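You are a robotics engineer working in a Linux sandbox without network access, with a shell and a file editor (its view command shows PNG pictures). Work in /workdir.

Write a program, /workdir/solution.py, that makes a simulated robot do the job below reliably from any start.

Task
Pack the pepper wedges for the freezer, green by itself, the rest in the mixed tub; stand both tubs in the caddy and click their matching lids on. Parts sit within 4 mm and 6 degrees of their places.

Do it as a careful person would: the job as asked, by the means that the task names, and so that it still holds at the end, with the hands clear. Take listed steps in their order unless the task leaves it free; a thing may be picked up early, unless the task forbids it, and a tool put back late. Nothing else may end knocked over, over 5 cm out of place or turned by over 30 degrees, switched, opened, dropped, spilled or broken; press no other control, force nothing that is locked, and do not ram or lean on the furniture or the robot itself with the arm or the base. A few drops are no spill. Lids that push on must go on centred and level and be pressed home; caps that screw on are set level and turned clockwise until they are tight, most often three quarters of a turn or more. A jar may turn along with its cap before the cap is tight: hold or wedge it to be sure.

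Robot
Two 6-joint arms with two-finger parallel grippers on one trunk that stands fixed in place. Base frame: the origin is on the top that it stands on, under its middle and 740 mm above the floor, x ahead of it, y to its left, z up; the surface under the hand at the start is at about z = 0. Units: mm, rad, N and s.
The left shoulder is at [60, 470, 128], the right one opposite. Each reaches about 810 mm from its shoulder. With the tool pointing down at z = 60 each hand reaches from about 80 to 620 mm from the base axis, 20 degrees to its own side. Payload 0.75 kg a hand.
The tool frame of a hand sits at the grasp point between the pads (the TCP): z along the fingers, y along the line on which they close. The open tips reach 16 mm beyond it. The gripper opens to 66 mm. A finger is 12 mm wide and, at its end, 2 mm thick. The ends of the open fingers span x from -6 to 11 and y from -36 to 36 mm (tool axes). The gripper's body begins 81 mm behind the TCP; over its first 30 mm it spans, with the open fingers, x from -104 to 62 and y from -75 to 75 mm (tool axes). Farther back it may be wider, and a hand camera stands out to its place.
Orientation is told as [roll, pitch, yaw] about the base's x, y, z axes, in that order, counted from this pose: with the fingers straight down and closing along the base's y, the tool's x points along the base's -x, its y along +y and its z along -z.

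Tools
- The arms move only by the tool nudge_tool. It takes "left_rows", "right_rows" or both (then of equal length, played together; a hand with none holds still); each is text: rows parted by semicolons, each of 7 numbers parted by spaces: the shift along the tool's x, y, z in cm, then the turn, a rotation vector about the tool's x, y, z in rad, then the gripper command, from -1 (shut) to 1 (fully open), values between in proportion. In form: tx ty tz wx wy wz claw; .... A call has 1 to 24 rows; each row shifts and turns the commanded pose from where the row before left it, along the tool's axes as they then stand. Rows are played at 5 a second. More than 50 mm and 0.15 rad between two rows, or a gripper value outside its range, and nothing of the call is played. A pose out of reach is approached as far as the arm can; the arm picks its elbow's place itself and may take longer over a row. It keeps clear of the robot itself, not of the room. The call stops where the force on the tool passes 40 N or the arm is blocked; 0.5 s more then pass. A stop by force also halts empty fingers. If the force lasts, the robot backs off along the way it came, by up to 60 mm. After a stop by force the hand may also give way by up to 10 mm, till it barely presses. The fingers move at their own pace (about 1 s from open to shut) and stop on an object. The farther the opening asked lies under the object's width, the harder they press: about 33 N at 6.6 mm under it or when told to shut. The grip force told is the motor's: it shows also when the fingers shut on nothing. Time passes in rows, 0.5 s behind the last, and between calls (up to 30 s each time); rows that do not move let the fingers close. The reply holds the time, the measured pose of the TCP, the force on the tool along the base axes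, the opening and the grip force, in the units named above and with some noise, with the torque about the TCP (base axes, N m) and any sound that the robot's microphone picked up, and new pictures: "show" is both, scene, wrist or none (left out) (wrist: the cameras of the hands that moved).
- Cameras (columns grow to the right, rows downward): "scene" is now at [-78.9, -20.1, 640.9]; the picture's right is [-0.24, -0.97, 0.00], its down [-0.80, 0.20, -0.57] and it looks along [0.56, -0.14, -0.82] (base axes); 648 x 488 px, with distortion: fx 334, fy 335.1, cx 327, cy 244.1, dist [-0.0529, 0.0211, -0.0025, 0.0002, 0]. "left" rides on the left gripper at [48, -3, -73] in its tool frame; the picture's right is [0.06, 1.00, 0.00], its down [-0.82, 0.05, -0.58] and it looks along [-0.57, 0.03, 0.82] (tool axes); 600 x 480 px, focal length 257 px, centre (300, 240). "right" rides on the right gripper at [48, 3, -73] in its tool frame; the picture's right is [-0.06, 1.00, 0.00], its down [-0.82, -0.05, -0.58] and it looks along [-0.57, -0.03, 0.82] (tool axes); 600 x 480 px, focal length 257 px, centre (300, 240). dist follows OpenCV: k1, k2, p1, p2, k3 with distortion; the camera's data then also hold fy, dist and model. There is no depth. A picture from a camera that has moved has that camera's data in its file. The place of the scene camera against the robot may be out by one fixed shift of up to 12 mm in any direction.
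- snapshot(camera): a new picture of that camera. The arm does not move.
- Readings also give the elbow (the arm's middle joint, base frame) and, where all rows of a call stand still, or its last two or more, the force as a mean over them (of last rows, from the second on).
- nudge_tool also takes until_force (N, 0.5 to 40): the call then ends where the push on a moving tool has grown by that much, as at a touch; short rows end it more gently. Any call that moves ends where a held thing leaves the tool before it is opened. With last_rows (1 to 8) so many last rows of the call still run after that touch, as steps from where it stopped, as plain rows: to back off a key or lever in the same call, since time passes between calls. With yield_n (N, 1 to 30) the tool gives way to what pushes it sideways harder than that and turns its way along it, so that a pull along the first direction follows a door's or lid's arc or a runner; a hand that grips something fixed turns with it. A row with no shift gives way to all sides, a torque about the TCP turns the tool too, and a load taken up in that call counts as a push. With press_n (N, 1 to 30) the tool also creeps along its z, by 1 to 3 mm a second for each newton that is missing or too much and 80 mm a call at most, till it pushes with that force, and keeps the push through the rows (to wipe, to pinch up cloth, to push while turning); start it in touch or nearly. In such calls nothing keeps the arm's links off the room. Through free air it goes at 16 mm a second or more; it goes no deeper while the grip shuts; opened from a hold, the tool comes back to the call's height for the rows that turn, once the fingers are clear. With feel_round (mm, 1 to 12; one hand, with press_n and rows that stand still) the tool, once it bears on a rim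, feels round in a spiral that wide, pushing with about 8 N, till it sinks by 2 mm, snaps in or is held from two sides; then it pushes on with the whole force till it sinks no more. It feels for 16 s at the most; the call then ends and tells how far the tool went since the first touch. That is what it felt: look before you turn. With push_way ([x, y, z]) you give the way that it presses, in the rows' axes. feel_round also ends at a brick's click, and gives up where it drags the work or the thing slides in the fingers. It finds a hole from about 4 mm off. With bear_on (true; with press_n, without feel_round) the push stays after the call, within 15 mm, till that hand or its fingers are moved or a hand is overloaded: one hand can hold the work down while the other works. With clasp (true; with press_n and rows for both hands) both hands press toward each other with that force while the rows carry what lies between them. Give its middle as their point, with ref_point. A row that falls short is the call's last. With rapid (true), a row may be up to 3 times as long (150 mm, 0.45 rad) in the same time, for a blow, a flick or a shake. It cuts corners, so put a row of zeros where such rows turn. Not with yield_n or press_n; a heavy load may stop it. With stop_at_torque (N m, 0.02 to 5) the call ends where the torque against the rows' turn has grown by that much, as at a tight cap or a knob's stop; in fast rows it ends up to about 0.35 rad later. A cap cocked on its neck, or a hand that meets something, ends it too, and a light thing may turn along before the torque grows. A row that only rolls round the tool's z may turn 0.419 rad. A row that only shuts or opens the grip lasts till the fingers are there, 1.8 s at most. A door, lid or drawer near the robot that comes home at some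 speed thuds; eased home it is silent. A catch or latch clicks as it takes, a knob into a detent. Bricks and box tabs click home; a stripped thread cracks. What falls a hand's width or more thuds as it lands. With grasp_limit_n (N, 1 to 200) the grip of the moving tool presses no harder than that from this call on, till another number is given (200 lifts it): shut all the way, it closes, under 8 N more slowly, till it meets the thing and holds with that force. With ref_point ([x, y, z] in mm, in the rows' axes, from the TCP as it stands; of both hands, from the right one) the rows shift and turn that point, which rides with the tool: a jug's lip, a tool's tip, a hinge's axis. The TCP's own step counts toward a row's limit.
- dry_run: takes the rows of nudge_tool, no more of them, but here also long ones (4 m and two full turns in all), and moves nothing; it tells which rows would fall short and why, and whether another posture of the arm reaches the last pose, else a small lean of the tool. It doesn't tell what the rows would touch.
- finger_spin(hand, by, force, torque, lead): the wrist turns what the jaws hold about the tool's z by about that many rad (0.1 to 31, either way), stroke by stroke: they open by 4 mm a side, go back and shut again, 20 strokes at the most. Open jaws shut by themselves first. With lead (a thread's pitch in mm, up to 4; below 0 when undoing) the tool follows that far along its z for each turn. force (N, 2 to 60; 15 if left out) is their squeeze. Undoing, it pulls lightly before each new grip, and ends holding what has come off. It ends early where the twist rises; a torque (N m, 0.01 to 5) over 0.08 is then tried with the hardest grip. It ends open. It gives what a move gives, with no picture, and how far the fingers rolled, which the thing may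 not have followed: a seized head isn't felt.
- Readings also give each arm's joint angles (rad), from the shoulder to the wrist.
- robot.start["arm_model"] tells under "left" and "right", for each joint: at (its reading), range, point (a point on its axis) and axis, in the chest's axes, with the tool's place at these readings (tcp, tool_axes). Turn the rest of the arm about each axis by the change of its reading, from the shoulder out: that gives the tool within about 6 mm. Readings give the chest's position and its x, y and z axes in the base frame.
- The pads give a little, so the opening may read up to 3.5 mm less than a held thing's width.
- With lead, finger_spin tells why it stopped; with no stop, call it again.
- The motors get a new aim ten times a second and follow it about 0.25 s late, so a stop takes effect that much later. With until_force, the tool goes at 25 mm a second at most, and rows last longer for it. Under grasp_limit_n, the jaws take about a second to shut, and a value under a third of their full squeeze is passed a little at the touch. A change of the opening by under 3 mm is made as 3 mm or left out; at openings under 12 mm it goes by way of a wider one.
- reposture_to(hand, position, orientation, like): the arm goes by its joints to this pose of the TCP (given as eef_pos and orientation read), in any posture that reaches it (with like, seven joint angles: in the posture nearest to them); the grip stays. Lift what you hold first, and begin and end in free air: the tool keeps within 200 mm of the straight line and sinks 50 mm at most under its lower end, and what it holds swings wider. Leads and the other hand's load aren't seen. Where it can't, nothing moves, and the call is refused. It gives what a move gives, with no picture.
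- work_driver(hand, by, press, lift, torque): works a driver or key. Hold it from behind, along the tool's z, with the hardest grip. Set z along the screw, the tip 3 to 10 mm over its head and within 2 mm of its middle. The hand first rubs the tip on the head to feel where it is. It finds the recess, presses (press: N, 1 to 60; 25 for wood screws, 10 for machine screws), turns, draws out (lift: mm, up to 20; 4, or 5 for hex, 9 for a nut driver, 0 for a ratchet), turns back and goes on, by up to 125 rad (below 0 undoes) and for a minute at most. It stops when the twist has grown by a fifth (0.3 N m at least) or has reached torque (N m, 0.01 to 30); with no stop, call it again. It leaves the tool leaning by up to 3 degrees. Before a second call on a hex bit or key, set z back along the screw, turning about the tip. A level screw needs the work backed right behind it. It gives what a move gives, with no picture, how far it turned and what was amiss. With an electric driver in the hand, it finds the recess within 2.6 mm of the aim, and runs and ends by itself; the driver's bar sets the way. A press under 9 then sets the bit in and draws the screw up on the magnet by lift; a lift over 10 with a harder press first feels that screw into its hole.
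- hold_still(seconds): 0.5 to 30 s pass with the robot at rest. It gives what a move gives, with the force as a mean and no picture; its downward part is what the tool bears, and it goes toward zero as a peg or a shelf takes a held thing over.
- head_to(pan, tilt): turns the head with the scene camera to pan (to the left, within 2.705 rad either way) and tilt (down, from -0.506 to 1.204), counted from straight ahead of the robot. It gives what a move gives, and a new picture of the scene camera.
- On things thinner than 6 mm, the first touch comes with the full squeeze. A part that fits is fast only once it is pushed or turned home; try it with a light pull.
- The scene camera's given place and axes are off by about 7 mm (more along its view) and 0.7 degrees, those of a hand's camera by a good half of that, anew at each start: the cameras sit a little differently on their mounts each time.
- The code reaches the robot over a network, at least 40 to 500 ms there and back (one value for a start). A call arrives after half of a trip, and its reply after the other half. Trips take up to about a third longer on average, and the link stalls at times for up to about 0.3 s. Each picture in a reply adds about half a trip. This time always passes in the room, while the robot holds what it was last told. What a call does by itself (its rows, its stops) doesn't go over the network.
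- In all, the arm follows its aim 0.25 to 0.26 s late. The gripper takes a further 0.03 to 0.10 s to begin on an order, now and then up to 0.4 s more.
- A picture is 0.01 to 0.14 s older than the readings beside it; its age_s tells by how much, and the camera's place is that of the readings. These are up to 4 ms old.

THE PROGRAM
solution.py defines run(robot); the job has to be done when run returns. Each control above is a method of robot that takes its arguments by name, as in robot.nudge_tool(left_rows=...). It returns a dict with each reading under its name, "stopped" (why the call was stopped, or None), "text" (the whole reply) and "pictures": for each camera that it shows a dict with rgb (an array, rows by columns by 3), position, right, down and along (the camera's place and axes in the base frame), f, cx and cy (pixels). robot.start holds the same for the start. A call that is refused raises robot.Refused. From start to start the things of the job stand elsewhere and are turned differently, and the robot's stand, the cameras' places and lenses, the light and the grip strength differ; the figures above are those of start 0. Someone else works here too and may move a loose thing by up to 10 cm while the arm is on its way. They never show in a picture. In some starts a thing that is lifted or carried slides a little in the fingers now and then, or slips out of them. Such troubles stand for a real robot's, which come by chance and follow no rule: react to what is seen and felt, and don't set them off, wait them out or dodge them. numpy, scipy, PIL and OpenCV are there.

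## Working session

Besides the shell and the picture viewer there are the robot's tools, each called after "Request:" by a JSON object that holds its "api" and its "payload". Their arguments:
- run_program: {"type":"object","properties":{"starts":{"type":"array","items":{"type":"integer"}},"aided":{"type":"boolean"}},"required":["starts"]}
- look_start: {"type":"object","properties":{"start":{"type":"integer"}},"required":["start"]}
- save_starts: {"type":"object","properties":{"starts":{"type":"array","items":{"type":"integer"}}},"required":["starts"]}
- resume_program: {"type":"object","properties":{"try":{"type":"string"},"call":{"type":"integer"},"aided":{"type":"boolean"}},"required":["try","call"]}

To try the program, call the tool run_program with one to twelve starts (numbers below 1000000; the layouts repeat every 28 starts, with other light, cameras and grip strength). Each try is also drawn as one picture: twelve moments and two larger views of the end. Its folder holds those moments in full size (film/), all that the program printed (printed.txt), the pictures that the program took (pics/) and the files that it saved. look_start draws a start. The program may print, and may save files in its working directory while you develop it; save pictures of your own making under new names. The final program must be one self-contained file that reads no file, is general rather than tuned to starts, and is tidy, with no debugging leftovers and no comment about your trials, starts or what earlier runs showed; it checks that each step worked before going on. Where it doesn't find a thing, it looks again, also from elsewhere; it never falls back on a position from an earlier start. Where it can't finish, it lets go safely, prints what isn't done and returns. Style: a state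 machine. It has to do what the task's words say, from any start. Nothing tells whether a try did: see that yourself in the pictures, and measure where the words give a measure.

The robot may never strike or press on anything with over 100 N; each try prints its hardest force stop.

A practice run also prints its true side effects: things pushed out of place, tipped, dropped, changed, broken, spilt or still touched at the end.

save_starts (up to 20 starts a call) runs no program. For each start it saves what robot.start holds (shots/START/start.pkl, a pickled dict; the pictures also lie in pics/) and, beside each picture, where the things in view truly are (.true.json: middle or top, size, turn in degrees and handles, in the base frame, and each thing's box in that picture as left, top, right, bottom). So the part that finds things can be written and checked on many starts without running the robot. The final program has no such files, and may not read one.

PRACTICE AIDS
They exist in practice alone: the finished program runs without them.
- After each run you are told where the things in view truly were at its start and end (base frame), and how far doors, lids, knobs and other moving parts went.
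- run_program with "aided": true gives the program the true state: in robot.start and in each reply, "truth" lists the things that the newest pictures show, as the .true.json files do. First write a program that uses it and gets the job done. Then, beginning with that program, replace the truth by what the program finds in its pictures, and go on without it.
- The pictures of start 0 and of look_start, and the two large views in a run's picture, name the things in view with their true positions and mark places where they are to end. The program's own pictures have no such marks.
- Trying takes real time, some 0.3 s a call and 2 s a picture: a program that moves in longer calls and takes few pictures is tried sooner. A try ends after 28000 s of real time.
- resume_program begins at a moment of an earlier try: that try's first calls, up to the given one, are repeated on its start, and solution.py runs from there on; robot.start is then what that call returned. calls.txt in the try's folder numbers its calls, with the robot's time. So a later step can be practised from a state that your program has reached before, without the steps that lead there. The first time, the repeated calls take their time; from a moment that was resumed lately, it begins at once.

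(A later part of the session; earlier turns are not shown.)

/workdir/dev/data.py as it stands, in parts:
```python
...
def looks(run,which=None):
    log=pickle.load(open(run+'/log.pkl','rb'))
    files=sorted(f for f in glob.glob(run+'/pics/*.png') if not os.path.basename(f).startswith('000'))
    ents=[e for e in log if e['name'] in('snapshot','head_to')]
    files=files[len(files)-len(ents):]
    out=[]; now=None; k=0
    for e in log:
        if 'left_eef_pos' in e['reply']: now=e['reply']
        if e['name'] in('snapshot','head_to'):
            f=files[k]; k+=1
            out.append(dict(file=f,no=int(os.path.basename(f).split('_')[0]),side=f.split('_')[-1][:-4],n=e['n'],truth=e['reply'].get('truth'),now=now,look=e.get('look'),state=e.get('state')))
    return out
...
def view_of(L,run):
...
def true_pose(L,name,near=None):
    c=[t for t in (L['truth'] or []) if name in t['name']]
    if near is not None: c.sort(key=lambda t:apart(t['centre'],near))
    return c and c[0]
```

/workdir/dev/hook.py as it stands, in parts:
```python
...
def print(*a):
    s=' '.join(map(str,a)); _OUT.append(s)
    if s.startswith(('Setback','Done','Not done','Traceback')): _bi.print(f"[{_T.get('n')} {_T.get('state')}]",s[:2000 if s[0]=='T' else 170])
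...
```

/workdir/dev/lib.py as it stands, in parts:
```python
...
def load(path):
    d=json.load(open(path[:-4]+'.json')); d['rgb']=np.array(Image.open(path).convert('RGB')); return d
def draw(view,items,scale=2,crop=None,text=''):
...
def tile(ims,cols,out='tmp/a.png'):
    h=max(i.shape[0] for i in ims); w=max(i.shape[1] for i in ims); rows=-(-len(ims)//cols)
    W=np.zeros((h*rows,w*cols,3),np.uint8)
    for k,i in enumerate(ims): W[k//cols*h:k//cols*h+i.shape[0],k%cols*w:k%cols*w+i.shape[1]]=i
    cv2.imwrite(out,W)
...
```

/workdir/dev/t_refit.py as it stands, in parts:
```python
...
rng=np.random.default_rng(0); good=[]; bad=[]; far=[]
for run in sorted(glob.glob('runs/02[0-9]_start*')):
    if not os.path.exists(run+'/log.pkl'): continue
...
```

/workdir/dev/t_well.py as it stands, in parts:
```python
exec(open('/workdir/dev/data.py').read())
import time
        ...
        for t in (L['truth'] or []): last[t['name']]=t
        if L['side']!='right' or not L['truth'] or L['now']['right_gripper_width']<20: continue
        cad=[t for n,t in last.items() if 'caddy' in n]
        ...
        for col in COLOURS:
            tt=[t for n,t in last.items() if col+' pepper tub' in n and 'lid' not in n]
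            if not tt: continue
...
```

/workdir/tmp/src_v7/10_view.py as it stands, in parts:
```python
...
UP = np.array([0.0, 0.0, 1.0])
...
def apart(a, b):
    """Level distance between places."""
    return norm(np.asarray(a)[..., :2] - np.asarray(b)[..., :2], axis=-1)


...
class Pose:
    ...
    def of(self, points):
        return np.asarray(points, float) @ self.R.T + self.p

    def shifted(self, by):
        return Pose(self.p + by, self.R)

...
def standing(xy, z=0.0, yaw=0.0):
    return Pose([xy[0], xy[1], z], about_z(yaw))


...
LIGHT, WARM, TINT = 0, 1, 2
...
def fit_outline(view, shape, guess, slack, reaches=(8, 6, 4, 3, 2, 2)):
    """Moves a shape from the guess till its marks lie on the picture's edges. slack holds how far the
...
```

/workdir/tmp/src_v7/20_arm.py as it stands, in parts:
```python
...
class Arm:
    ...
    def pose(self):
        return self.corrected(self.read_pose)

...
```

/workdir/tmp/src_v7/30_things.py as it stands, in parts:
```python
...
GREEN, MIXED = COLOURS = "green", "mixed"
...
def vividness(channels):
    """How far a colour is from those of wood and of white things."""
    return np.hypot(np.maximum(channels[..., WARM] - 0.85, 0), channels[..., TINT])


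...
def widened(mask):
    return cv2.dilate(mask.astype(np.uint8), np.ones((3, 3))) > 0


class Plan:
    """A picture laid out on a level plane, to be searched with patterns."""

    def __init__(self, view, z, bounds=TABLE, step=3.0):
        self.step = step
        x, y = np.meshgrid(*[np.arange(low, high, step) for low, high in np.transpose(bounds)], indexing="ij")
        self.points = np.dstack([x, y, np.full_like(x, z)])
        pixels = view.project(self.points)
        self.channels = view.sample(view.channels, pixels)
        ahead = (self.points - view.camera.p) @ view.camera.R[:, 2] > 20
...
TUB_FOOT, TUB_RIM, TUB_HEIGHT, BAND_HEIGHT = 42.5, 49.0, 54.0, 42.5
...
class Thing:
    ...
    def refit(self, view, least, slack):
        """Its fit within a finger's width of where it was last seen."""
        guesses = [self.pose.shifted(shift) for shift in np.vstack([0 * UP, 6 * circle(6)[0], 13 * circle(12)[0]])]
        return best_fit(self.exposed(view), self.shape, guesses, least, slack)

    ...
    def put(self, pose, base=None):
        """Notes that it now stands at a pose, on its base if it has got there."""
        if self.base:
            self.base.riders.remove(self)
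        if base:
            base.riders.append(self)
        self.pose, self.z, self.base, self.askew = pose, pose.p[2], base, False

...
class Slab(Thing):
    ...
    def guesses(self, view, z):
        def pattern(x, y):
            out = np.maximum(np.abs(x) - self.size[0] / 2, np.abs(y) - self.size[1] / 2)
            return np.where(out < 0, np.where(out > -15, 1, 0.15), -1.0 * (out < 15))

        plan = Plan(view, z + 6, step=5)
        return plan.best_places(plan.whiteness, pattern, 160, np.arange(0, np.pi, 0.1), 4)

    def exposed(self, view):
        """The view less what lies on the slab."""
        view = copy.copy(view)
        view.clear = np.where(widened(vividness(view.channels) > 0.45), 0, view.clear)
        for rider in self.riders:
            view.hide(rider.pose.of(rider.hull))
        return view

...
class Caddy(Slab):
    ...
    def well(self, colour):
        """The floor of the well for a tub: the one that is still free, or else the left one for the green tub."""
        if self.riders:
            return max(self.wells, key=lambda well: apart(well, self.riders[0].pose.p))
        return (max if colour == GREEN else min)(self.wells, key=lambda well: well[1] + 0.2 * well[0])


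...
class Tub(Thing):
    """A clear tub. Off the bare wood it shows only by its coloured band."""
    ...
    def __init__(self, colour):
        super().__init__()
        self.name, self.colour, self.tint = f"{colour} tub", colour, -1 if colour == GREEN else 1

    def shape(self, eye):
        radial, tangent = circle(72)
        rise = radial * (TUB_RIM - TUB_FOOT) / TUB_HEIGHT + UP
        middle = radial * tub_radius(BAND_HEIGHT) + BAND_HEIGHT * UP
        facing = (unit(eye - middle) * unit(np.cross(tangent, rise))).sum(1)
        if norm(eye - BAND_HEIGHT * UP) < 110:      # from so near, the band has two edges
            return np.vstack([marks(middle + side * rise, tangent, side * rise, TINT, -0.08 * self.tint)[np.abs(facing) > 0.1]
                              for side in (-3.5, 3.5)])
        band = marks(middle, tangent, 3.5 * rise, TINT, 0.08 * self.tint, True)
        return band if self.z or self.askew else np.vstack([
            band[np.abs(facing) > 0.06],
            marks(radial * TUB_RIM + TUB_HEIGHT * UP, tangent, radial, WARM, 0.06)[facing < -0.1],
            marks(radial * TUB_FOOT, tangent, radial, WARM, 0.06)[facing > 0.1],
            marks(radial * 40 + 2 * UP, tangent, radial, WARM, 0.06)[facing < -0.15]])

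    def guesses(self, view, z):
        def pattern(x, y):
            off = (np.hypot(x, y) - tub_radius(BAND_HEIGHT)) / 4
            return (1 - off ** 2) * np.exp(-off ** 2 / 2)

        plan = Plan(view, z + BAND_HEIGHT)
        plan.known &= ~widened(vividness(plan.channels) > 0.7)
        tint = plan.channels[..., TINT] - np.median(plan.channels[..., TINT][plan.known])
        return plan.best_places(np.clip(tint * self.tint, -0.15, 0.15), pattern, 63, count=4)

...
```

```bash
cd /workdir; python3 - <<'EOF'
import pickle,numpy as np
res=pickle.load(open('tmp/well.pkl','rb'))
for f,st,col,there,ms in res:
    if col=='green' and there and ms[0][0]<0.45: print(f[5:],st,col,' '.join('%.2f/%.2f'%m for m in ms))
print()
for f,st,col,there,ms in res:
    if ms[2][1]>0.35: print(f[5:],st,col,there,' '.join('%.2f/%.2f'%m for m in ms))
EOF
```

```text
019_start3/pics/219_right.png set_tub green 0.43/0.26 0.58/0.29 0.66/0.31 0.72/0.32
019_start7/pics/243_right.png sight_tub green 0.44/0.25 0.56/0.27 0.63/0.28 0.68/0.30
020_start11/pics/324_right.png set_tub green 0.35/0.21 0.45/0.21 0.53/0.22 0.62/0.22
020_start11/pics/328_right.png pick_tub green 0.42/0.16 0.45/0.20 0.46/0.20 0.48/0.16
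020_start11/pics/354_right.png sight_tub green 0.38/0.20 0.55/0.22 0.66/0.24 0.74/0.25
020_start6/pics/261_right.png set_tub green 0.32/0.20 0.44/0.21 0.55/0.21 0.63/0.22
020_start6/pics/263_right.png set_tub green 0.45/0.04 0.59/0.06 0.67/0.10 0.74/0.19
020_start6/pics/293_right.png sight_tub green 0.33/0.28 0.47/0.30 0.56/0.29 0.64/0.30
020_start6/pics/295_right.png sight_tub green 0.40/0.25 0.55/0.27 0.64/0.28 0.70/0.28
020_start6/pics/297_right.png sight_tub green 0.35/0.22 0.51/0.22 0.61/0.20 0.68/0.22
021_start11/pics/283_right.png set_tub green 0.33/0.27 0.43/0.26 0.49/0.28 0.58/0.27
021_start11/pics/287_right.png pick_tub green 0.42/0.16 0.45/0.17 0.47/0.19 0.48/0.21
021_start11/pics/313_right.png sight_tub green 0.37/0.23 0.56/0.25 0.65/0.25 0.73/0.26
021_start19/pics/329_right.png set_tub green 0.42/0.20 0.55/0.21 0.61/0.25 0.68/0.26
021_start25/pics/214_right.png set_tub green 0.36/0.29 0.52/0.30 0.59/0.31 0.67/0.32
021_start25/pics/246_right.png sight_tub green 0.42/0.16 0.59/0.17 0.66/0.20 0.73/0.26
022_start19/pics/252_right.png set_tub green 0.40/0.19 0.52/0.21 0.61/0.24 0.68/0.26
022_start21/pics/321_right.png set_tub green 0.41/0.24 0.53/0.26 0.59/0.28 0.64/0.27
025_start1018/pics/245_right.png set_tub green 0.45/0.23 0.55/0.25 0.62/0.25 0.67/0.25
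025_start1041/pics/237_right.png set_tub green 0.44/0.25 0.58/0.26 0.66/0.26 0.73/0.27
025_start1041/pics/266_right.png sight_tub green 0.43/0.19 0.58/0.23 0.68/0.22 0.75/0.26
025_start23/pics/274_right.png set_tub green 0.34/0.16 0.43/0.16 0.48/0.19 0.54/0.26
025_start23/pics/278_right.png pick_tub green 0.29/0.22 0.32/0.24 0.32/0.23 0.54/0.24
025_start23/pics/323_right.png pick_tub green 0.41/0.19 0.45/0.21 0.48/0.22 0.53/0.19
025_start23/pics/346_right.png pick_tub green 0.41/0.22 0.45/0.21 0.48/0.21 0.51/0.21
025_start23/pics/369_right.png pick_tub green 0.42/0.23 0.45/0.25 0.48/0.26 0.52/0.27
025_start23/pics/437_right.png pick_tub green 0.41/0.21 0.44/0.24 0.47/0.25 0.51/0.28
025_start23/pics/459_right.png pick_tub green 0.43/0.18 0.46/0.19 0.49/0.19 0.54/0.19
025_start23/pics/506_right.png sight_tub green 0.37/0.05 0.54/0.05 0.61/0.07 0.69/0.10
028_start1009/pics/281_right.png set_tub green 0.28/0.14 0.40/0.15 0.48/0.14 0.56/0.16
028_start1009/pics/283_right.png set_tub green 0.40/0.11 0.54/0.16 0.62/0.19 0.71/0.23
028_start1009/pics/320_right.png sight_tub green 0.40/0.18 0.56/0.19 0.64/0.20 0.73/0.22
028_start1009/pics/358_right.png sight_tub green 0.28/0.18 0.41/0.19 0.50/0.21 0.59/0.23
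028_start1009/pics/360_right.png sight_tub green 0.31/0.22 0.47/0.20 0.57/0.24 0.68/0.25
028_start1009/pics/362_right.png sight_tub green 0.34/0.13 0.49/0.20 0.60/0.23 0.72/0.27
028_start1009/pics/364_right.png sight_tub green 0.24/0.18 0.39/0.19 0.47/0.20 0.57/0.21
028_start1009/pics/366_right.png sight_tub green 0.32/0.15 0.48/0.15 0.58/0.15 0.66/0.18
028_start1009/pics/368_right.png sight_tub green 0.37/0.15 0.54/0.18 0.64/0.20 0.78/0.22
028_start1009/pics/370_right.png sight_tub green 0.24/0.16 0.38/0.17 0.46/0.18 0.57/0.20
028_start1009/pics/373_right.png sight_tub green 0.31/0.18 0.46/0.21 0.56/0.22 0.64/0.25
028_start1009/pics/375_right.png sight_tub green 0.30/0.12 0.43/0.15 0.53/0.18 0.67/0.21
028_start1009/pics/377_right.png sight_tub green 0.33/0.28 0.48/0.30 0.57/0.32 0.66/0.33
028_start1009/pics/379_right.png sight_tub green 0.18/0.31 0.28/0.31 0.33/0.29 0.42/0.32
028_start1009/pics/383_right.png pick_wedge green 0.22/0.28 0.29/0.30 0.34/0.32 0.37/0.33
028_start1009/pics/385_right.png pick_wedge green 0.43/0.18 0.56/0.17 0.62/0.22 0.66/0.22
028_start1009/pics/399_right.png drop_wedge green 0.23/0.11 0.35/0.08 0.41/0.10 0.47/0.10
028_start1009/pics/401_right.png drop_wedge green 0.30/0.18 0.44/0.20 0.54/0.19 0.64/0.20
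028_start1009/pics/424_right.png drop_wedge green 0.26/0.09 0.37/0.08 0.42/0.09 0.50/0.11
028_start1009/pics/427_right.png drop_wedge green 0.31/0.16 0.43/0.18 0.51/0.21 0.60/0.17
028_start1009/pics/429_right.png drop_wedge green 0.14/0.32 0.22/0.33 0.28/0.33 0.33/0.33
028_start1009/pics/455_right.png drop_wedge green 0.26/0.10 0.37/0.11 0.44/0.12 0.51/0.12
028_start1009/pics/458_right.png drop_wedge green 0.24/0.13 0.34/0.15 0.42/0.16 0.53/0.22
028_start1009/pics/460_right.png drop_wedge green 0.09/0.28 0.17/0.30 0.19/0.29 0.23/0.29
028_start1009/pics/484_right.png drop_wedge green 0.29/0.08 0.39/0.14 0.48/0.09 0.54/0.13
028_start1009/pics/486_right.png drop_wedge green 0.27/0.12 0.39/0.13 0.46/0.14 0.56/0.17
028_start1009/pics/488_right.png drop_wedge green 0.08/0.34 0.16/0.35 0.19/0.36 0.28/0.36
028_start1009/pics/514_right.png drop_wedge green 0.23/0.11 0.29/0.12 0.38/0.12 0.43/0.12
028_start1009/pics/516_right.png drop_wedge green 0.31/0.15 0.44/0.17 0.53/0.18 0.65/0.19
028_start1009/pics/518_right.png drop_wedge green 0.14/0.33 0.20/0.31 0.24/0.31 0.28/0.31
028_start1009/pics/545_right.png drop_wedge green 0.30/0.11 0.41/0.12 0.47/0.09 0.55/0.13
028_start1009/pics/547_right.png drop_wedge green 0.30/0.18 0.44/0.19 0.52/0.19 0.60/0.18
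028_start1009/pics/549_right.png drop_wedge green 0.09/0.33 0.19/0.33 0.24/0.33 0.29/0.35
028_start1009/pics/576_right.png drop_wedge green 0.29/0.11 0.42/0.11 0.49/0.13 0.56/0.14
028_start1009/pics/578_right.png drop_wedge green 0.31/0.15 0.42/0.18 0.52/0.17 0.64/0.24
028_start1009/pics/580_right.png drop_wedge green 0.10/0.34 0.15/0.33 0.26/0.33 0.32/0.33
028_start1009/pics/605_right.png drop_wedge green 0.28/0.09 0.37/0.10 0.47/0.10 0.52/0.10
028_start1009/pics/607_right.png drop_wedge green 0.31/0.13 0.42/0.14 0.50/0.15 0.59/0.18
028_start1009/pics/609_right.png drop_wedge green 0.13/0.33 0.19/0.32 0.22/0.32 0.29/0.32
028_start1009/pics/636_right.png drop_wedge green 0.29/0.08 0.41/0.09 0.48/0.12 0.56/0.12
028_start1009/pics/638_right.png drop_wedge green 0.34/0.17 0.44/0.18 0.54/0.16 0.62/0.17
028_start1009/pics/640_right.png drop_wedge green 0.10/0.32 0.12/0.33 0.14/0.33 0.19/0.33
028_start1009/pics/665_right.png drop_wedge green 0.26/0.16 0.38/0.13 0.44/0.14 0.50/0.14
028_start1009/pics/667_right.png drop_wedge green 0.33/0.15 0.46/0.19 0.54/0.20 0.65/0.21
028_start1009/pics/669_right.png drop_wedge green 0.12/0.32 0.22/0.31 0.28/0.32 0.34/0.33
028_start1009/pics/698_right.png pick_wedge green 0.36/0.17 0.52/0.21 0.61/0.23 0.71/0.22
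028_start1009/pics/700_right.png pick_wedge green 0.42/0.11 0.44/0.16 0.47/0.18 0.47/0.15
028_start1009/pics/703_right.png pick_wedge green 0.29/0.11 0.39/0.11 0.45/0.14 0.51/0.17
028_start1009/pics/745_right.png set_tub green 0.31/0.15 0.45/0.17 0.53/0.18 0.61/0.18
028_start1009/pics/747_right.png set_tub green 0.41/0.13 0.56/0.16 0.64/0.18 0.71/0.20
028_start1009/pics/753_right.png sight_tub green 0.32/0.13 0.46/0.15 0.56/0.18 0.65/0.23
028_start1011/pics/240_right.png set_tub green 0.43/0.22 0.56/0.22 0.61/0.24 0.66/0.27
028_start1024/pics/295_right.png set_tub green 0.42/0.26 0.58/0.28 0.65/0.32 0.70/0.33

019_start2/pics/240_right.png set_tub mixed False 0.00/0.24 0.00/0.31 0.00/0.36 0.00/0.35
019_start2/pics/265_right.png set_tub mixed True 0.79/0.32 0.88/0.40 0.91/0.46 0.93/0.52
019_start3/pics/010_right.png measure mixed False 0.00/0.43 0.00/0.46 0.00/0.47 0.00/0.47
019_start3/pics/242_right.png set_tub green False 0.00/0.19 0.00/0.33 0.00/0.41 0.00/0.52
019_start5/pics/010_right.png measure mixed False 0.00/0.32 0.00/0.37 0.00/0.38 0.00/0.38
019_start5/pics/232_right.png pick_tub mixed False 0.00/0.24 0.00/0.25 0.00/0.35 0.00/0.37
019_start7/pics/194_right.png pick_tub mixed False 0.00/0.25 0.00/0.33 0.00/0.37 0.00/0.39
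019_start7/pics/218_right.png pick_tub mixed False 0.00/0.25 0.00/0.29 0.00/0.36 0.00/0.42
019_start7/pics/285_right.png sight_tub green False 0.00/0.21 0.00/0.32 0.00/0.39 0.00/0.50
020_start11/pics/324_right.png set_tub mixed False 0.00/0.22 0.00/0.30 0.00/0.36 0.00/0.41
020_start9/pics/278_right.png sight_tub green True 0.59/0.31 0.71/0.33 0.76/0.37 0.81/0.36
020_start9/pics/278_right.png sight_tub mixed False 0.00/0.33 0.00/0.36 0.00/0.37 0.00/0.38
021_start12/pics/355_right.png search mixed False 0.00/0.29 0.00/0.39 0.00/0.44 0.00/0.50
021_start19/pics/353_right.png set_tub mixed True 0.73/0.29 0.80/0.35 0.84/0.39 0.88/0.43
021_start19/pics/390_right.png sight_tub green False 0.00/0.14 0.00/0.29 0.00/0.38 0.00/0.49
022_start12/pics/324_right.png sight_tub green False 0.00/0.14 0.00/0.31 0.00/0.38 0.00/0.32
022_start14/pics/010_right.png measure mixed False 0.00/0.35 0.00/0.36 0.00/0.36 0.00/0.37
022_start14/pics/261_right.png sight_tub mixed False 0.00/0.23 0.00/0.43 0.00/0.43 0.00/0.31
022_start14/pics/291_right.png sight_tub mixed True 0.73/0.36 0.85/0.40 0.90/0.41 0.91/0.43
022_start19/pics/280_right.png set_tub mixed True 0.71/0.27 0.78/0.37 0.82/0.41 0.86/0.47
022_start19/pics/287_right.png sight_tub mixed False 0.00/0.20 0.00/0.30 0.00/0.37 0.00/0.46
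022_start19/pics/319_right.png sight_tub green False 0.00/0.18 0.00/0.33 0.00/0.43 0.00/0.54
022_start19/pics/319_right.png sight_tub mixed True 0.79/0.70 0.86/0.72 0.88/0.72 0.90/0.26
022_start21/pics/344_right.png set_tub mixed True 0.68/0.33 0.76/0.39 0.81/0.43 0.87/0.48
022_start21/pics/350_right.png sight_tub mixed False 0.00/0.36 0.00/0.41 0.00/0.43 0.00/0.44
025_start1041/pics/260_right.png set_tub green False 0.00/0.21 0.00/0.25 0.00/0.37 0.00/0.27
025_start1041/pics/260_right.png set_tub mixed True 0.80/0.18 0.86/0.29 0.88/0.35 0.90/0.39
025_start22/pics/272_right.png set_tub mixed False 0.00/0.25 0.00/0.33 0.00/0.37 0.00/0.41
025_start22/pics/276_right.png pick_tub mixed False 0.00/0.20 0.00/0.29 0.00/0.36 0.00/0.42
025_start22/pics/329_right.png sight_tub green False 0.00/0.21 0.00/0.38 0.00/0.49 0.00/0.33
025_start24/pics/276_right.png pick_tub mixed False 0.00/0.41 0.00/0.45 0.00/0.47 0.00/0.48
025_start24/pics/299_right.png pick_tub mixed False 0.00/0.42 0.00/0.46 0.00/0.45 0.00/0.45
028_start1009/pics/283_right.png set_tub mixed False 0.00/0.32 0.00/0.40 0.00/0.46 0.00/0.51
028_start1009/pics/311_right.png pick_tub mixed True 0.35/0.72 0.52/0.82 0.57/0.84 0.64/0.86
028_start1009/pics/366_right.png sight_tub mixed False 0.00/0.35 0.00/0.36 0.00/0.37 0.00/0.37
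028_start1009/pics/379_right.png sight_tub mixed False 0.00/0.88 0.00/0.94 0.00/0.95 0.00/0.94
028_start1009/pics/383_right.png pick_wedge mixed False 0.00/0.33 0.00/0.36 0.00/0.38 0.00/0.40
028_start1009/pics/429_right.png drop_wedge mixed False 0.00/0.49 0.00/0.55 0.00/0.57 0.00/0.57
028_start1009/pics/460_right.png drop_wedge mixed False 0.00/0.57 0.00/0.61 0.00/0.64 0.00/0.62
028_start1009/pics/488_right.png drop_wedge green True 0.08/0.34 0.16/0.35 0.19/0.36 0.28/0.36
028_start1009/pics/488_right.png drop_wedge mixed False 0.00/0.53 0.00/0.56 0.00/0.58 0.00/0.59
028_start1009/pics/518_right.png drop_wedge mixed False 0.00/0.53 0.00/0.59 0.00/0.60 0.00/0.60
028_start1009/pics/549_right.png drop_wedge mixed False 0.00/0.55 0.00/0.60 0.00/0.60 0.00/0.60
028_start1009/pics/640_right.png drop_wedge mixed False 0.00/0.56 0.00/0.63 0.00/0.66 0.00/0.66
028_start1009/pics/667_right.png drop_wedge mixed False 0.00/0.11 0.00/0.13 0.00/0.37 0.00/0.14
028_start1009/pics/669_right.png drop_wedge mixed False 0.00/0.56 0.00/0.60 0.00/0.61 0.00/0.61
028_start1023/pics/306_right.png pick_tub green False 0.00/0.17 0.00/0.20 0.00/0.36 0.00/0.46
028_start1023/pics/407_right.png sight_tub green False 0.00/0.22 0.00/0.36 0.00/0.45 0.00/0.58
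028_start1024/pics/267_right.png search mixed False 0.00/0.37 0.00/0.44 0.00/0.38 0.00/0.38
028_start1024/pics/270_right.png search green False 0.00/0.29 0.00/0.31 0.00/0.35 0.00/0.40
028_start1024/pics/270_right.png search mixed False 0.00/0.32 0.00/0.35 0.00/0.37 0.00/0.38
028_start1024/pics/321_right.png pick_tub mixed True 0.73/0.26 0.83/0.35 0.88/0.40 0.93/0.47
028_start27/pics/327_right.png sight_tub green False 0.00/0.21 0.00/0.36 0.00/0.45 0.00/0.57
028_start27/pics/349_right.png sight_tub green False 0.00/0.19 0.00/0.29 0.00/0.37 0.00/0.47
```

```bash
cd /workdir; nproc; cat > dev/t_well2.py <<'EOF'
exec(open('/workdir/dev/data.py').read())
import time
# true and false fits of tubs (on wood and in wells), for variants
VAR=[(0.08,None),(0.05,None),(0.08,0.45),(0.05,0.45),(0.05,0.7)]
def shape_for(tub,c):
    def shape(eye):
        rows=Tub.shape(tub,eye).copy(); m=rows[:,9]==TINT; rows[m,10]=np.sign(rows[m,10])*c; return rows
    return shape
res=[]; part=int(sys.argv[1]); runs=[r for r in sorted(glob.glob('runs/02[0-9]_start*')) if os.path.exists(r+'/log.pkl')]
for run in runs[part::2]:
    A=looks(run); last={}
    for L in A:
        for t in (L['truth'] or []): last[t['name']]=t
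        if L['side']!='right' or not L['truth'] or L['state'] not in('measure','drop_wedge','pick_tub','set_tub','sight_tub'): continue
        if L['state']=='set_tub' and L['now']['right_gripper_width']<20: continue
        if L['state']=='drop_wedge' and L['no']%3: continue
        v=view_of(L,run); v.slack=(20,20,4,.02,.02,.1)
        tubs=[t for t in L['truth'] if 'pepper tub' in t['name']]
        near=[t for t in tubs if apart(t['centre'],v.tool.p)<70]
        if not near: continue
        tt=near[0]; z=tt['centre'][2]-27
        if z>7: continue
        col=tt['name'].split()[0]
        for c2 in COLOURS:
            tub=Tub(c2); tub.put(standing(tt['centre'],4 if z>2 else 0)); ms=[]
            own=[t for t in tubs if t['name'].startswith(c2)] or [last.get(c2+' pepper tub',tt)]
            g=[tub.pose]+[x.shifted(tub.z*UP) for x in tub.guesses(v,tub.z)]
            for c,th in VAR:
                w=copy.copy(v)
                if th: w.clear=np.where(widened(vividness(v.channels)>th),0,v.clear)
                if c2==MIXED and c<0.08: c=0.07
                fits=[fit_outline(w,shape_for(tub,c),x,v.slack,(14,10,8,6,4,3,2,2)) for x in g]
                good=[(f.merit,f.pose.of([0,0,BAND_HEIGHT])) for f in fits if apart(f.pose.p,own[0]['centre'])<16]
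                bad=[f.merit for f in fits if apart(f.pose.p,own[0]['centre'])>=16]
                b=max(good,key=lambda x:x[0],default=(0,np.zeros(3)))
                ms.append((b[0],max(bad,default=0),b[1]))
            res.append((L['file'],L['state'],c2,c2==col,z>2,ms))
pickle.dump(res,open(f'tmp/well{part}.pkl','wb'))
EOF
(OMP_NUM_THREADS=1 python3 dev/t_well2.py 0 & OMP_NUM_THREADS=1 python3 dev/t_well2.py 1; wait) 2>&1 | tail; cat > dev/t_well2s.py <<'EOF'
import pickle,numpy as np
np.set_printoptions(linewidth=200,suppress=True,precision=2)
res=pickle.load(open('tmp/well0.pkl','rb'))+pickle.load(open('tmp/well1.pkl','rb'))
for col in('green','mixed'):
  for well in(False,True):
    R=[r for r in res if r[2]==col and r[4]==well and not('start1009' in r[0] and r[1]=='drop_wedge' and well)]
    for k in range(len(R[0][5])):
        good=np.array([r[5][k][0] for r in R if r[3]]); bad=np.array([r[5][k][1] for r in R]); gap=np.array([r[5][k][0]-r[5][k][1] for r in R if r[3]])
        d=np.array([np.linalg.norm((r[5][k][2]-r[5][0][2])[:2]) for r in R if r[3]])
        print(col,well,k,len(good),'true',np.percentile(good,[0,2,5,10,50]),len(bad),'false',np.percentile(bad,[50,90,95,98,100]),'gap',np.percentile(gap,[0,2,5,10]),'shift',np.percentile(d,[50,90,100]))
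EOF
python3 dev/t_well2s.py
```

```text
2
green False 0 126 true [0.46 0.47 0.48 0.5  0.58] 262 false [0.27 0.41 0.43 0.44 0.45] gap [0.12 0.17 0.22 0.25] shift [0. 0. 0.]
green False 1 126 true [0.49 0.49 0.5  0.52 0.61] 262 false [0.26 0.41 0.43 0.45 0.5 ] gap [0.19 0.22 0.24 0.27] shift [0.01 0.06 0.31]
green False 2 126 true [0.45 0.47 0.49 0.5  0.58] 262 false [0.28 0.41 0.43 0.44 0.45] gap [0.15 0.19 0.23 0.25] shift [0.   0.04 0.31]
green False 3 126 true [0.47 0.49 0.5  0.54 0.62] 262 false [0.27 0.41 0.43 0.44 0.49] gap [0.16 0.22 0.26 0.28] shift [0.01 0.07 0.31]
green False 4 126 true [0.48 0.5  0.51 0.54 0.61] 262 false [0.27 0.41 0.43 0.44 0.5 ] gap [0.16 0.22 0.24 0.27] shift [0.02 0.08 0.31]
green True 0 113 true [0.18 0.25 0.3  0.32 0.47] 171 false [0.18 0.26 0.29 0.32 0.61] gap [-0.13  0.05  0.08  0.13] shift [0. 0. 0.]
green True 1 113 true [0.32 0.46 0.47 0.48 0.66] 171 false [0.23 0.32 0.35 0.41 0.6 ] gap [0.04 0.21 0.26 0.27] shift [0.03 0.13 0.32]
green True 2 113 true [0.18 0.25 0.3  0.32 0.47] 171 false [0.11 0.19 0.22 0.25 0.29] gap [0.08 0.14 0.17 0.22] shift [0.   0.   0.01]
green True 3 113 true [0.32 0.46 0.47 0.49 0.66] 171 false [0.17 0.28 0.33 0.38 0.49] gap [0.1  0.28 0.3  0.32] shift [0.03 0.13 0.32]
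green True 4 113 true [0.32 0.46 0.47 0.49 0.66] 171 false [0.18 0.28 0.34 0.38 0.49] gap [0.1  0.27 0.28 0.3 ] shift [0.03 0.13 0.32]
mixed False 0 136 true [0.35 0.39 0.42 0.45 0.54] 262 false [0.19 0.42 0.43 0.45 0.5 ] gap [0.2  0.24 0.29 0.32] shift [0. 0. 0.]
mixed False 1 136 true [0.33 0.39 0.43 0.46 0.55] 262 false [0.2  0.41 0.43 0.45 0.51] gap [0.19 0.23 0.29 0.31] shift [0.   0.02 0.51]
mixed False 2 136 true [0.33 0.39 0.43 0.46 0.56] 262 false [0.16 0.42 0.43 0.45 0.52] gap [0.24 0.29 0.35 0.38] shift [0.   0.04 0.26]
mixed False 3 136 true [0.34 0.39 0.44 0.47 0.57] 262 false [0.17 0.42 0.43 0.45 0.52] gap [0.25 0.3  0.35 0.38] shift [0.01 0.05 0.51]
mixed False 4 136 true [0.34 0.39 0.43 0.47 0.57] 262 false [0.16 0.42 0.43 0.45 0.54] gap [0.25 0.29 0.34 0.38] shift [0.01 0.05 0.51]
mixed True 0 58 true [0.58 0.59 0.6  0.68 0.78] 171 false [0.21 0.29 0.34 0.55 0.88] gap [0.09 0.32 0.35 0.38] shift [0. 0. 0.]
mixed True 1 58 true [0.63 0.66 0.68 0.73 0.82] 171 false [0.23 0.32 0.38 0.67 0.92] gap [0.12 0.33 0.4  0.41] shift [0.   0.01 0.03]
mixed True 2 58 true [0.58 0.59 0.6  0.68 0.78] 171 false [0.08 0.21 0.22 0.25 0.58] gap [0.47 0.48 0.5  0.53] shift [0. 0. 0.]
mixed True 3 58 true [0.63 0.66 0.68 0.73 0.82] 171 false [0.11 0.23 0.26 0.29 0.59] gap [0.46 0.49 0.5  0.54] shift [0.   0.01 0.03]
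mixed True 4 58 true [0.63 0.66 0.68 0.73 0.82] 171 false [0.13 0.24 0.26 0.29 0.6 ] gap [0.42 0.43 0.48 0.53] shift [0.   0.01 0.03]
```

```bash
cd /workdir; python3 - <<'EOF'
import pickle,numpy as np
for run in ['028_start27','028_start1011','028_start1023','028_start1024']:
    log=pickle.load(open(f'/workdir/runs/{run}/log.pkl','rb')); last=None
    print(run)
    for e in log:
        for t in e['reply'].get('truth') or []:
            if 'caddy' in t['name']:
                c=np.array(t['centre'])
                if last is None or np.linalg.norm(c-last)>2: print('  ',e['n'],e['state'],c,t['yaw']); last=c
EOF
grep -n -i "setback\|^\[" runs/028_start27/trace.txt | tail -60; cat runs/028_start27/printed.txt | head -30
```

```text
028_start27
   1 survey [ 361. -188.   11.] 172.0
   207 put_down [ 400. -174.   11.] 173.0
   276 press_lid [ 405. -172.   11.] 173.0
   278 press_lid [ 404. -175.   11.] 173.0
   279 press_lid [ 401. -178.   11.] 172.0
   326 press_lid [ 400. -180.   11.] 172.0
028_start1011
   1 survey [ 308. -172.   11.] -84.0
   388 press_lid [ 310. -169.   11.] -84.0
028_start1023
   1 survey [ 324. -170.   11.] -95.0
   376 press_lid [ 322. -171.   11.] -95.0
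028_start1024
   1 survey [ 274. -105.   11.] -161.0
   364 press_lid [ 276. -102.   11.] -161.0
1:[0] t=0 survey right 
5:[3] t=7 measure right 
19:[12] t=22 survey right 
22:[14] t=26 pick_wedge right ('mixed', array([167.4,  43.8,  12. ]))
33:[24] t=48 drop_wedge right 
43:[31] t=60 pick_wedge right ('green', array([322.3, -67. ,  12. ]))
57:[43] t=83 drop_wedge right 
67:[51] t=98 pick_wedge right ('mixed', array([330.5,  28.2,  12. ]))
80:[61] t=116 drop_wedge right 
90:[68] t=129 pick_wedge right ('green', array([391.7,   7.2,  16.9]))
102:[79] t=150 drop_wedge right 
113:[87] t=164 pick_wedge left ('green', array([303.6, 115.6,  12. ]))
125:[96] t=179 relay_wedge left 
131:[101] t=188 pick_wedge left ('mixed', array([424. ,  94. ,  13.3]))
146:[115] t=212 relay_wedge left 
152:[121] t=228 pick_wedge right ('green', array([251.2,   2.8,  24.4]))
164:[130] t=243 drop_wedge right 
174:[137] t=256 pick_wedge right ('mixed', array([299.9, -10.2,  25. ]))
187:[147] t=271 drop_wedge right 
191:Setback: INJECTED slip of wedge at [ 420. -308.  123.] share 0.9
192:[151] t=282 recover right 
196:[154] t=286 survey right 
199:[156] t=290 search right 
208:[171] t=313 search right 
218:[187] t=339 pick_tub right 
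233:[198] t=354 set_tub right 
237:Setback: INJECTED slip of green tub at [ 345. -182.   89.] share 0.8
238:[201] t=361 recover right 
240:[202] t=362 put_down right 
247:[208] t=371 survey right 
250:[210] t=375 pick_tub right 
265:[221] t=391 set_tub right 
276:[230] t=405 survey right 
279:[232] t=410 pick_tub right 
294:[243] t=427 set_tub right 
305:[252] t=444 survey right 
308:[254] t=448 sight_lid right 
312:[256] t=453 sight_tub right 
315:[258] t=459 pick_lid right 
324:[265] t=472 press_lid right 
339:[279] t=497 check_lid right 
341:[281] t=499 survey right 
344:[283] t=504 sight_lid right 
348:[285] t=506 sight_tub right 
351:[287] t=509 pick_lid right 
360:[294] t=521 press_lid right 
364:Setback: INJECTED slip of mixed tub's lid at [ 269. -441.  104.] share 0.35
365:[297] t=527 recover right 
369:[300] t=531 survey right 
372:[302] t=535 sight_lid right 
375:[304] t=538 sight_lid right 
379:[306] t=540 sight_tub right 
382:[308] t=542 pick_lid right 
391:[315] t=554 press_lid right 
404:[326] t=573 check_lid right 
406:[328] t=574 survey right 
409:[330] t=578 withdraw right 
[151 drop_wedge] Setback: INJECTED slip of wedge at [ 420. -308.  123.] share 0.9
[201 set_tub] Setback: INJECTED slip of green tub at [ 345. -182.   89.] share 0.8
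[297 press_lid] Setback: INJECTED slip of mixed tub's lid at [ 269. -441.  104.] share 0.35
[330 withdraw] Not done: only 2 wedges were seen into the mixed tub
calls 330 t 578.1 cpu 33 MB 162
```

```bash
cd /workdir; sed -n 218,266p runs/028_start27/trace.txt; ls runs/028_start27; cat runs/028_start27/calls.txt | sed -n 195,210p | cut -c1-220
```

```text
[187] t=339 pick_tub right 
     188 to [ 360.7 -185.1  135. ] 2 miss [ 1.6  0.2 -0.1] 0.4 lean 0 tw -0.0 F [-7.0, -7.7, -0.9]
     level tilt [-2.5  0.5  0. ] rise -1.2 trust 12 merit 0.58
     sight caddy True [ 359.3 -186.8    0.1] [-1.7  1.2] merit 0.58 
     190 to [ 289.5 -343.8  125. ] 2 miss [-1.3  0.3  0.9] 0.4 lean 0 tw -0.0 F [9.7, 6.1, 2.9]
     level tilt [-4.9  1.8  0. ] rise -0.8 trust 9 merit 0.66
     sight green tub True [ 287.9 -343.1   -0.5] [-0.1 -1.1] merit 0.66 
     192 to [ 252.6 -303.5   95.1] 2 miss [ 0.  -2.4 -0.9] 0.2 lean 7 tw -0.0 F [0.9, 0.0, 6.3]
     level tilt [-4.6  1.   0. ] rise -2.5 trust 9 merit 0.52
     sight green tub True [ 285.2 -344.1    1.3] [-2.8 -2.1] merit 0.52 
     194 to [ 251.7 -306.4   74.6] 1 miss [-1.2  0.1 -0.4] 0.4 lean 7 tw -0.0 F [1.8, 0.4, 6.5]
     195 to [ 253.3 -307.9   56.2] 1 miss [-0.1  1.1 -0.5] 0.2 lean 7 tw -0.0 F [0.7, 1.7, 6.6]
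     196 to [ 253.6 -308.3   52.3] 1 miss [-0.3  0.3 -1.2] 0.1 lean 7 tw -0.0 F [0.6, 2.5, 7.1]
     grip (0, 200) 2.9
     198 to [ 253.9 -308.8   81. ] 1 miss [-0.2  0.3  1.2] 0.7 lean 7 tw -0.0 F [0.2, -1.2, -9.1]
[198] t=354 set_tub right 
     199 to [ 344.4 -181.    90. ] 5 miss [ 0.1 -1.2 -1.4] 0.3 lean 7 tw -0.0 F [-10.2, -10.9, -3.9]
     grip (16.9,) 16.7
     grip (0,) 2.5
Setback: INJECTED slip of green tub at [ 345. -182.   89.] share 0.8
[201] t=361 recover right 
     grip (0,) 2.5
[202] t=362 put_down right 
     203 to [ 257.6 -264.9   84.7] 3 miss [-1.2 -0.7 -2.2] 0.2 lean 7 tw -0.1 F [1.7, 1.2, 6.5]
     load shift [  2.5  -0.3 -17.5] [ 0.5 -1.6  0.2]
     205 to [ 257.  -264.1   71.9] 2 miss [ 0.  -0.5  0.6] 0.3 lean 6 tw -0.1 F [1.4, 1.8, 6.8]
     press (3, 1.4) None moved [-0.3 -0.1 -4.8] F [1.1, 1.3, 7.5]
     grip (10.9,) 10.8
     208 to [ 254.1 -260.9  111.6] 1 miss [-1.   1.6  3.1] 0.6 lean 6 tw -0.1 F [2.0, 1.3, -7.5]
[208] t=371 survey right 
     209 to [ 280. -490.  260.] 2 miss [-0.7  0.7 -0.7] 0.4 lean 0 tw 0.1 F [-7.4, 2.7, -10.5]
     wedges [] leaflets [array([540.7, 491. ]), array([ 531.6, -167.2])]
[210] t=375 pick_tub right 
     211 to [ 399.7 -172.1  135. ] 2 miss [ 1.2 -0.6 -0.1] 0.5 lean 0 tw -0.0 F [-13.4, -11.9, -4.4]
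     level tilt [-2.7  0.7  0. ] rise -1.2 trust 12 merit 0.60
     sight caddy True [ 398.1 -174.2    0.1] [-1.9 -0.2] merit 0.60 
     213 to [ 294.7 -300.2  125. ] 2 miss [ 0.6  0.2 -0.4] 0.4 lean 0 tw -0.0 F [10.1, 7.2, 2.8]
     level tilt [-4.3  1.5  0. ] rise -0.5 trust 10 merit 0.66
     sight green tub True [ 293.1 -300.3   -0.8] [-0.9 -1.3] merit 0.66 
     215 to [ 257.7 -260.7   94.9] 2 miss [ 0.6 -0.9 -1.5] 0.3 lean 7 tw -0.1 F [2.9, 1.9, 6.5]
     level tilt [-4.1  1.   0. ] rise -2.4 trust 13 merit 0.57
     sight green tub True [ 290.3 -301.1    1. ] [-3.7 -2.1] merit 0.57 
     217 to [ 256.8 -263.4   74.3] 1 miss [ 0.7  0.5 -0.5] 0.1 lean 7 tw -0.1 F [1.0, 2.4, 7.1]
     218 to [ 258.4 -265.    56. ] 1 miss [ 0.   0.3 -0.2] 0.2 lean 7 tw -0.1 F [0.6, 2.3, 7.0]
     219 to [ 258.7 -265.3   52. ] 1 miss [-0.5  0.2 -0. ] 0.2 lean 7 tw -0.1 F [0.8, 2.0, 7.0]
     grip (0, 200) 2.9
     221 to [ 258.8 -265.8   80.9] 1 miss [-0.5 -0.2  2.3] 0.3 lean 7 tw -0.1 F [-0.9, -1.0, -10.0]
[221] t=391 set_tub right 
     222 to [ 423.1 -145.7   87.9] 5 miss [-3.4 -1.1 -4.2] 0.7 lean 7 tw 0.0 F [-14.9, -12.6, -3.4]
calls.txt
film
film.png
log.pkl
pics
printed.txt
solution.py
trace.txt
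195 350.0 s nudge_tool
196 351.2 s nudge_tool
197 352.6 s nudge_tool
198 354.4 s nudge_tool
199 358.1 s nudge_tool
200 359.3 s nudge_tool
201 360.7 s nudge_tool
202 361.7 s nudge_tool
203 364.2 s nudge_tool
204 364.3 s snapshot
205 366.2 s nudge_tool
206 368.2 s nudge_tool
207 369.4 s nudge_tool
208 371.4 s nudge_tool
209 374.0 s nudge_tool
210 375.1 s head_to
```

```bash
cd /workdir; cp -r src tmp/src_v7b; python3 - <<'EOF'
import re
p='src/30_things.py'; s=open(p).read()
s=s.replace('''class Plan:
    """A picture laid out on a level plane''','''def without_vivid(view):
    """The view with lids and wedges hidden, whose strong edges would mislead."""
    view = copy.copy(view)
    view.clear = np.where(widened(vividness(view.channels) > 0.45), 0, view.clear)
    return view


class Plan:
    """A picture laid out on a level plane''')
s=s.replace('''        view = copy.copy(view)
        view.clear = np.where(widened(vividness(view.channels) > 0.45), 0, view.clear)
        for rider in self.riders:''','''        view = without_vivid(view)
        for rider in self.riders:''')
s=s.replace('''f"{colour} tub", colour, -1 if colour == GREEN else 1
''','''f"{colour} tub", colour, -0.05 if colour == GREEN else 0.07

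    def exposed(self, view):
        return without_vivid(view)
''')
s=s.replace("side * rise, TINT, -0.08 * self.tint)","side * rise, TINT, -self.tint)").replace("TINT, 0.08 * self.tint, True)","TINT, self.tint, True)")
s=s.replace("np.clip(tint * self.tint, -0.15, 0.15)","np.clip(tint * np.sign(self.tint), -0.15, 0.15)")
open(p,'w').write(s)
EOF
diff tmp/src_v7b/30_things.py src/30_things.py; python3 - <<'EOF'
import glob,re,numpy as np,collections
D=collections.defaultdict(list)
for f in sorted(glob.glob('/workdir/runs/0[12]*/trace.txt')):
    if int(f.split('/')[-2][:3])<19 or 'start1009' in f: continue
    st=None
    for l in open(f):
        m=re.match(r'\[\d+\] t=\d+ (\w+)',l)
        if m: st=m[1]
        m=re.match(r"\s+sight (.*) (True|False) .*merit (-?[\d.]+)",l)
        if m: D[m[1],st].append(float(m[3]))
        m=re.match(r"\s+caddy refit.*'([\d.]+)'",l)
        if m: D['caddy refit',st].append(float(m[1]))
np.set_printoptions(precision=2,suppress=True)
for k,v in sorted(D.items()): v=np.array(v); print(k,len(v),'miss',(v<0).sum(),np.percentile(v[v>0],[0,2,10,50]) if (v>0).any() else '')
EOF
```

```text
26a27,33
> def without_vivid(view):
>     """The view with lids and wedges hidden, whose strong edges would mislead."""
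>     view = copy.copy(view)
>     view.clear = np.where(widened(vividness(view.channels) > 0.45), 0, view.clear)
>     return view
> 
> 
169,170c176
<         view = copy.copy(view)
<         view.clear = np.where(widened(vividness(view.channels) > 0.45), 0, view.clear)
---
>         view = without_vivid(view)
220c226,229
<         self.name, self.colour, self.tint = f"{colour} tub", colour, -1 if colour == GREEN else 1
---
>         self.name, self.colour, self.tint = f"{colour} tub", colour, -0.05 if colour == GREEN else 0.07
> 
>     def exposed(self, view):
>         return without_vivid(view)
228c237
<             return np.vstack([marks(middle + side * rise, tangent, side * rise, TINT, -0.08 * self.tint)[np.abs(facing) > 0.1]
---
>             return np.vstack([marks(middle + side * rise, tangent, side * rise, TINT, -self.tint)[np.abs(facing) > 0.1]
230c239
<         band = marks(middle, tangent, 3.5 * rise, TINT, 0.08 * self.tint, True)
---
>         band = marks(middle, tangent, 3.5 * rise, TINT, self.tint, True)
245c254
<         return plan.best_places(np.clip(tint * self.tint, -0.15, 0.15), pattern, 63, count=4)
---
>         return plan.best_places(np.clip(tint * np.sign(self.tint), -0.15, 0.15), pattern, 63, count=4)
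('board', 'measure') 29 miss 0 [0.62 0.63 0.66 0.72]
('caddy', 'measure') 29 miss 0 [0.51 0.52 0.55 0.59]
('caddy', 'pick_tub') 74 miss 3 [0.32 0.34 0.43 0.5 ]
('caddy refit', 'set_tub') 55 miss 0 [0.25 0.26 0.28 0.34]
('green tub', 'drop_wedge') 174 miss 0 [0.36 0.44 0.48 0.54]
('green tub', 'measure') 30 miss 0 [0.48 0.5  0.64 0.67]
('green tub', 'pick_tub') 61 miss 0 [0.43 0.46 0.47 0.57]
('green tub', 'set_tub') 30 miss 1 [0.33 0.34 0.36 0.46]
('green tub', 'sight_tub') 33 miss 1 [0.35 0.36 0.38 0.55]
("green tub's lid", 'pick_lid') 33 miss 0 [0.78 0.79 0.86 0.88]
("green tub's lid", 'sight_lid') 33 miss 0 [0.83 0.85 0.88 0.92]
('mixed tub', 'drop_wedge') 170 miss 0 [0.35 0.4  0.45 0.53]
('mixed tub', 'measure') 29 miss 0 [0.5  0.51 0.61 0.66]
('mixed tub', 'pick_tub') 80 miss 0 [0.34 0.36 0.44 0.53]
('mixed tub', 'set_tub') 26 miss 0 [0.55 0.56 0.68 0.78]
('mixed tub', 'sight_tub') 37 miss 0 [0.58 0.59 0.7  0.79]
("mixed tub's lid", 'pick_lid') 53 miss 7 [0.53 0.66 0.76 0.82]
("mixed tub's lid", 'sight_lid') 46 miss 0 [0.71 0.71 0.72 0.85]
```

```bash
cd /workdir; cat > dev/t_scene_tub.py <<'EOF'
exec(open('/workdir/dev/data.py').read())
NEW=Tub.exposed
out=[]
for run in sorted(glob.glob('runs/0[12][0-9]_start*')):
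    if not os.path.exists(run+'/log.pkl') or int(run[5:8])<18: continue
    for L in looks(run):
        if L['side']!='scene' or not L['truth']: continue
        v=view_of(L,run)
        for t in L['truth']:
            if 'pepper tub' not in t['name'] or t['centre'][2]>28.5: continue
            col=t['name'].split()[0]; ms=[]
            for old in (1,0):
                tub=Tub(col); w=v if old else tub.exposed(v)
                if old: tub.tint=.08*np.sign(tub.tint)
                fits=[fit_outline(w,tub.shape,x,v.slack,(5,4,3,2,2)) for x in tub.guesses(w,0)]
                ms+=[max([f.merit for f in fits if apart(f.pose.p,t['centre'])<30],default=0),max([f.merit for f in fits if apart(f.pose.p,t['centre'])>=30],default=0)]
            out.append((col,L['file'],ms))
for col in COLOURS:
    M=np.array([o[2] for o in out if o[0]==col])
    for k in(0,2): print(col,len(M),'true',np.percentile(M[:,k],[0,2,5,10,50]),'false',np.percentile(M[:,k+1],[50,90,95,98,100]),'gap',np.percentile(M[:,k]-M[:,k+1],[0,2,5,10]))
for o in out:
    if o[2][2]<.4 or o[2][2]-o[2][3]<.1: print(o[0],o[1],np.array(o[2]))
EOF
time python3 dev/t_scene_tub.py
```

```text
green 143 true [0.47 0.51 0.53 0.56 0.62] false [0.26 0.37 0.4  0.41 0.49] gap [0.14 0.19 0.22 0.24]
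green 143 true [0.55 0.59 0.6  0.62 0.68] false [0.23 0.33 0.39 0.44 0.49] gap [0.18 0.23 0.29 0.33]
mixed 184 true [0.   0.29 0.51 0.55 0.63] false [0.37 0.43 0.45 0.52 0.66] gap [-0.66 -0.2   0.13  0.18]
mixed 184 true [0.   0.31 0.52 0.58 0.66] false [0.38 0.45 0.46 0.54 0.68] gap [-0.68 -0.2   0.14  0.19]
mixed runs/018_start15/pics/004_scene.png [0.   0.66 0.   0.67]
mixed runs/018_start15/pics/018_scene.png [0.   0.65 0.   0.65]
mixed runs/018_start15/pics/224_scene.png [0.   0.58 0.   0.63]
mixed runs/018_start15/pics/247_scene.png [0.   0.63 0.   0.68]
mixed runs/019_start7/pics/192_scene.png [0.45 0.46 0.47 0.44]
real	0m51.896s
user	0m51.223s
sys	0m0.462s
```

```bash
cd /workdir; cat > dev/t_x.py <<'EOF'
exec(open('/workdir/dev/data.py').read())
ims=[]
for run,no in(('runs/018_start15',4),('runs/019_start7',192)):
    L=[l for l in looks(run) if l['no']==no][0]; v=view_of(L,run); tub=Tub(MIXED); w=tub.exposed(v)
    fits=[fit_outline(w,tub.shape,x,v.slack,(5,4,3,2,2)) for x in tub.guesses(w,0)]
    print(true_pose(L,'mixed pepper tub')['centre'],[(f.pose.p,round(f.merit,2)) for f in fits])
    ims.append(draw(w,[(f.pose,tub.shape) for f in fits],1.5))
tile(ims,2)
EOF
python3 dev/t_x.py
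```

```text
[385.0, -380.0, 27.0] [(array([ 402.5 , -412.66,    5.04]), np.float64(0.67)), (array([315.68, 397.99,   0.09]), np.float64(0.22)), (array([ 101.56, -286.51,    2.56]), np.float64(0.3)), (array([ 553.61, -235.65,   -0.6 ]), np.float64(0.11))]
[434.0, -184.0, 27.0] [(array([ 449.3 , -199.07,    0.03]), np.float64(0.47)), (array([ 272.72, -390.92,    1.35]), np.float64(0.44)), (array([ 108.7 , -608.73,   -0.23]), np.float64(0.23)), (array([360.81, 400.86,   0.5 ]), np.float64(0.3))]
```

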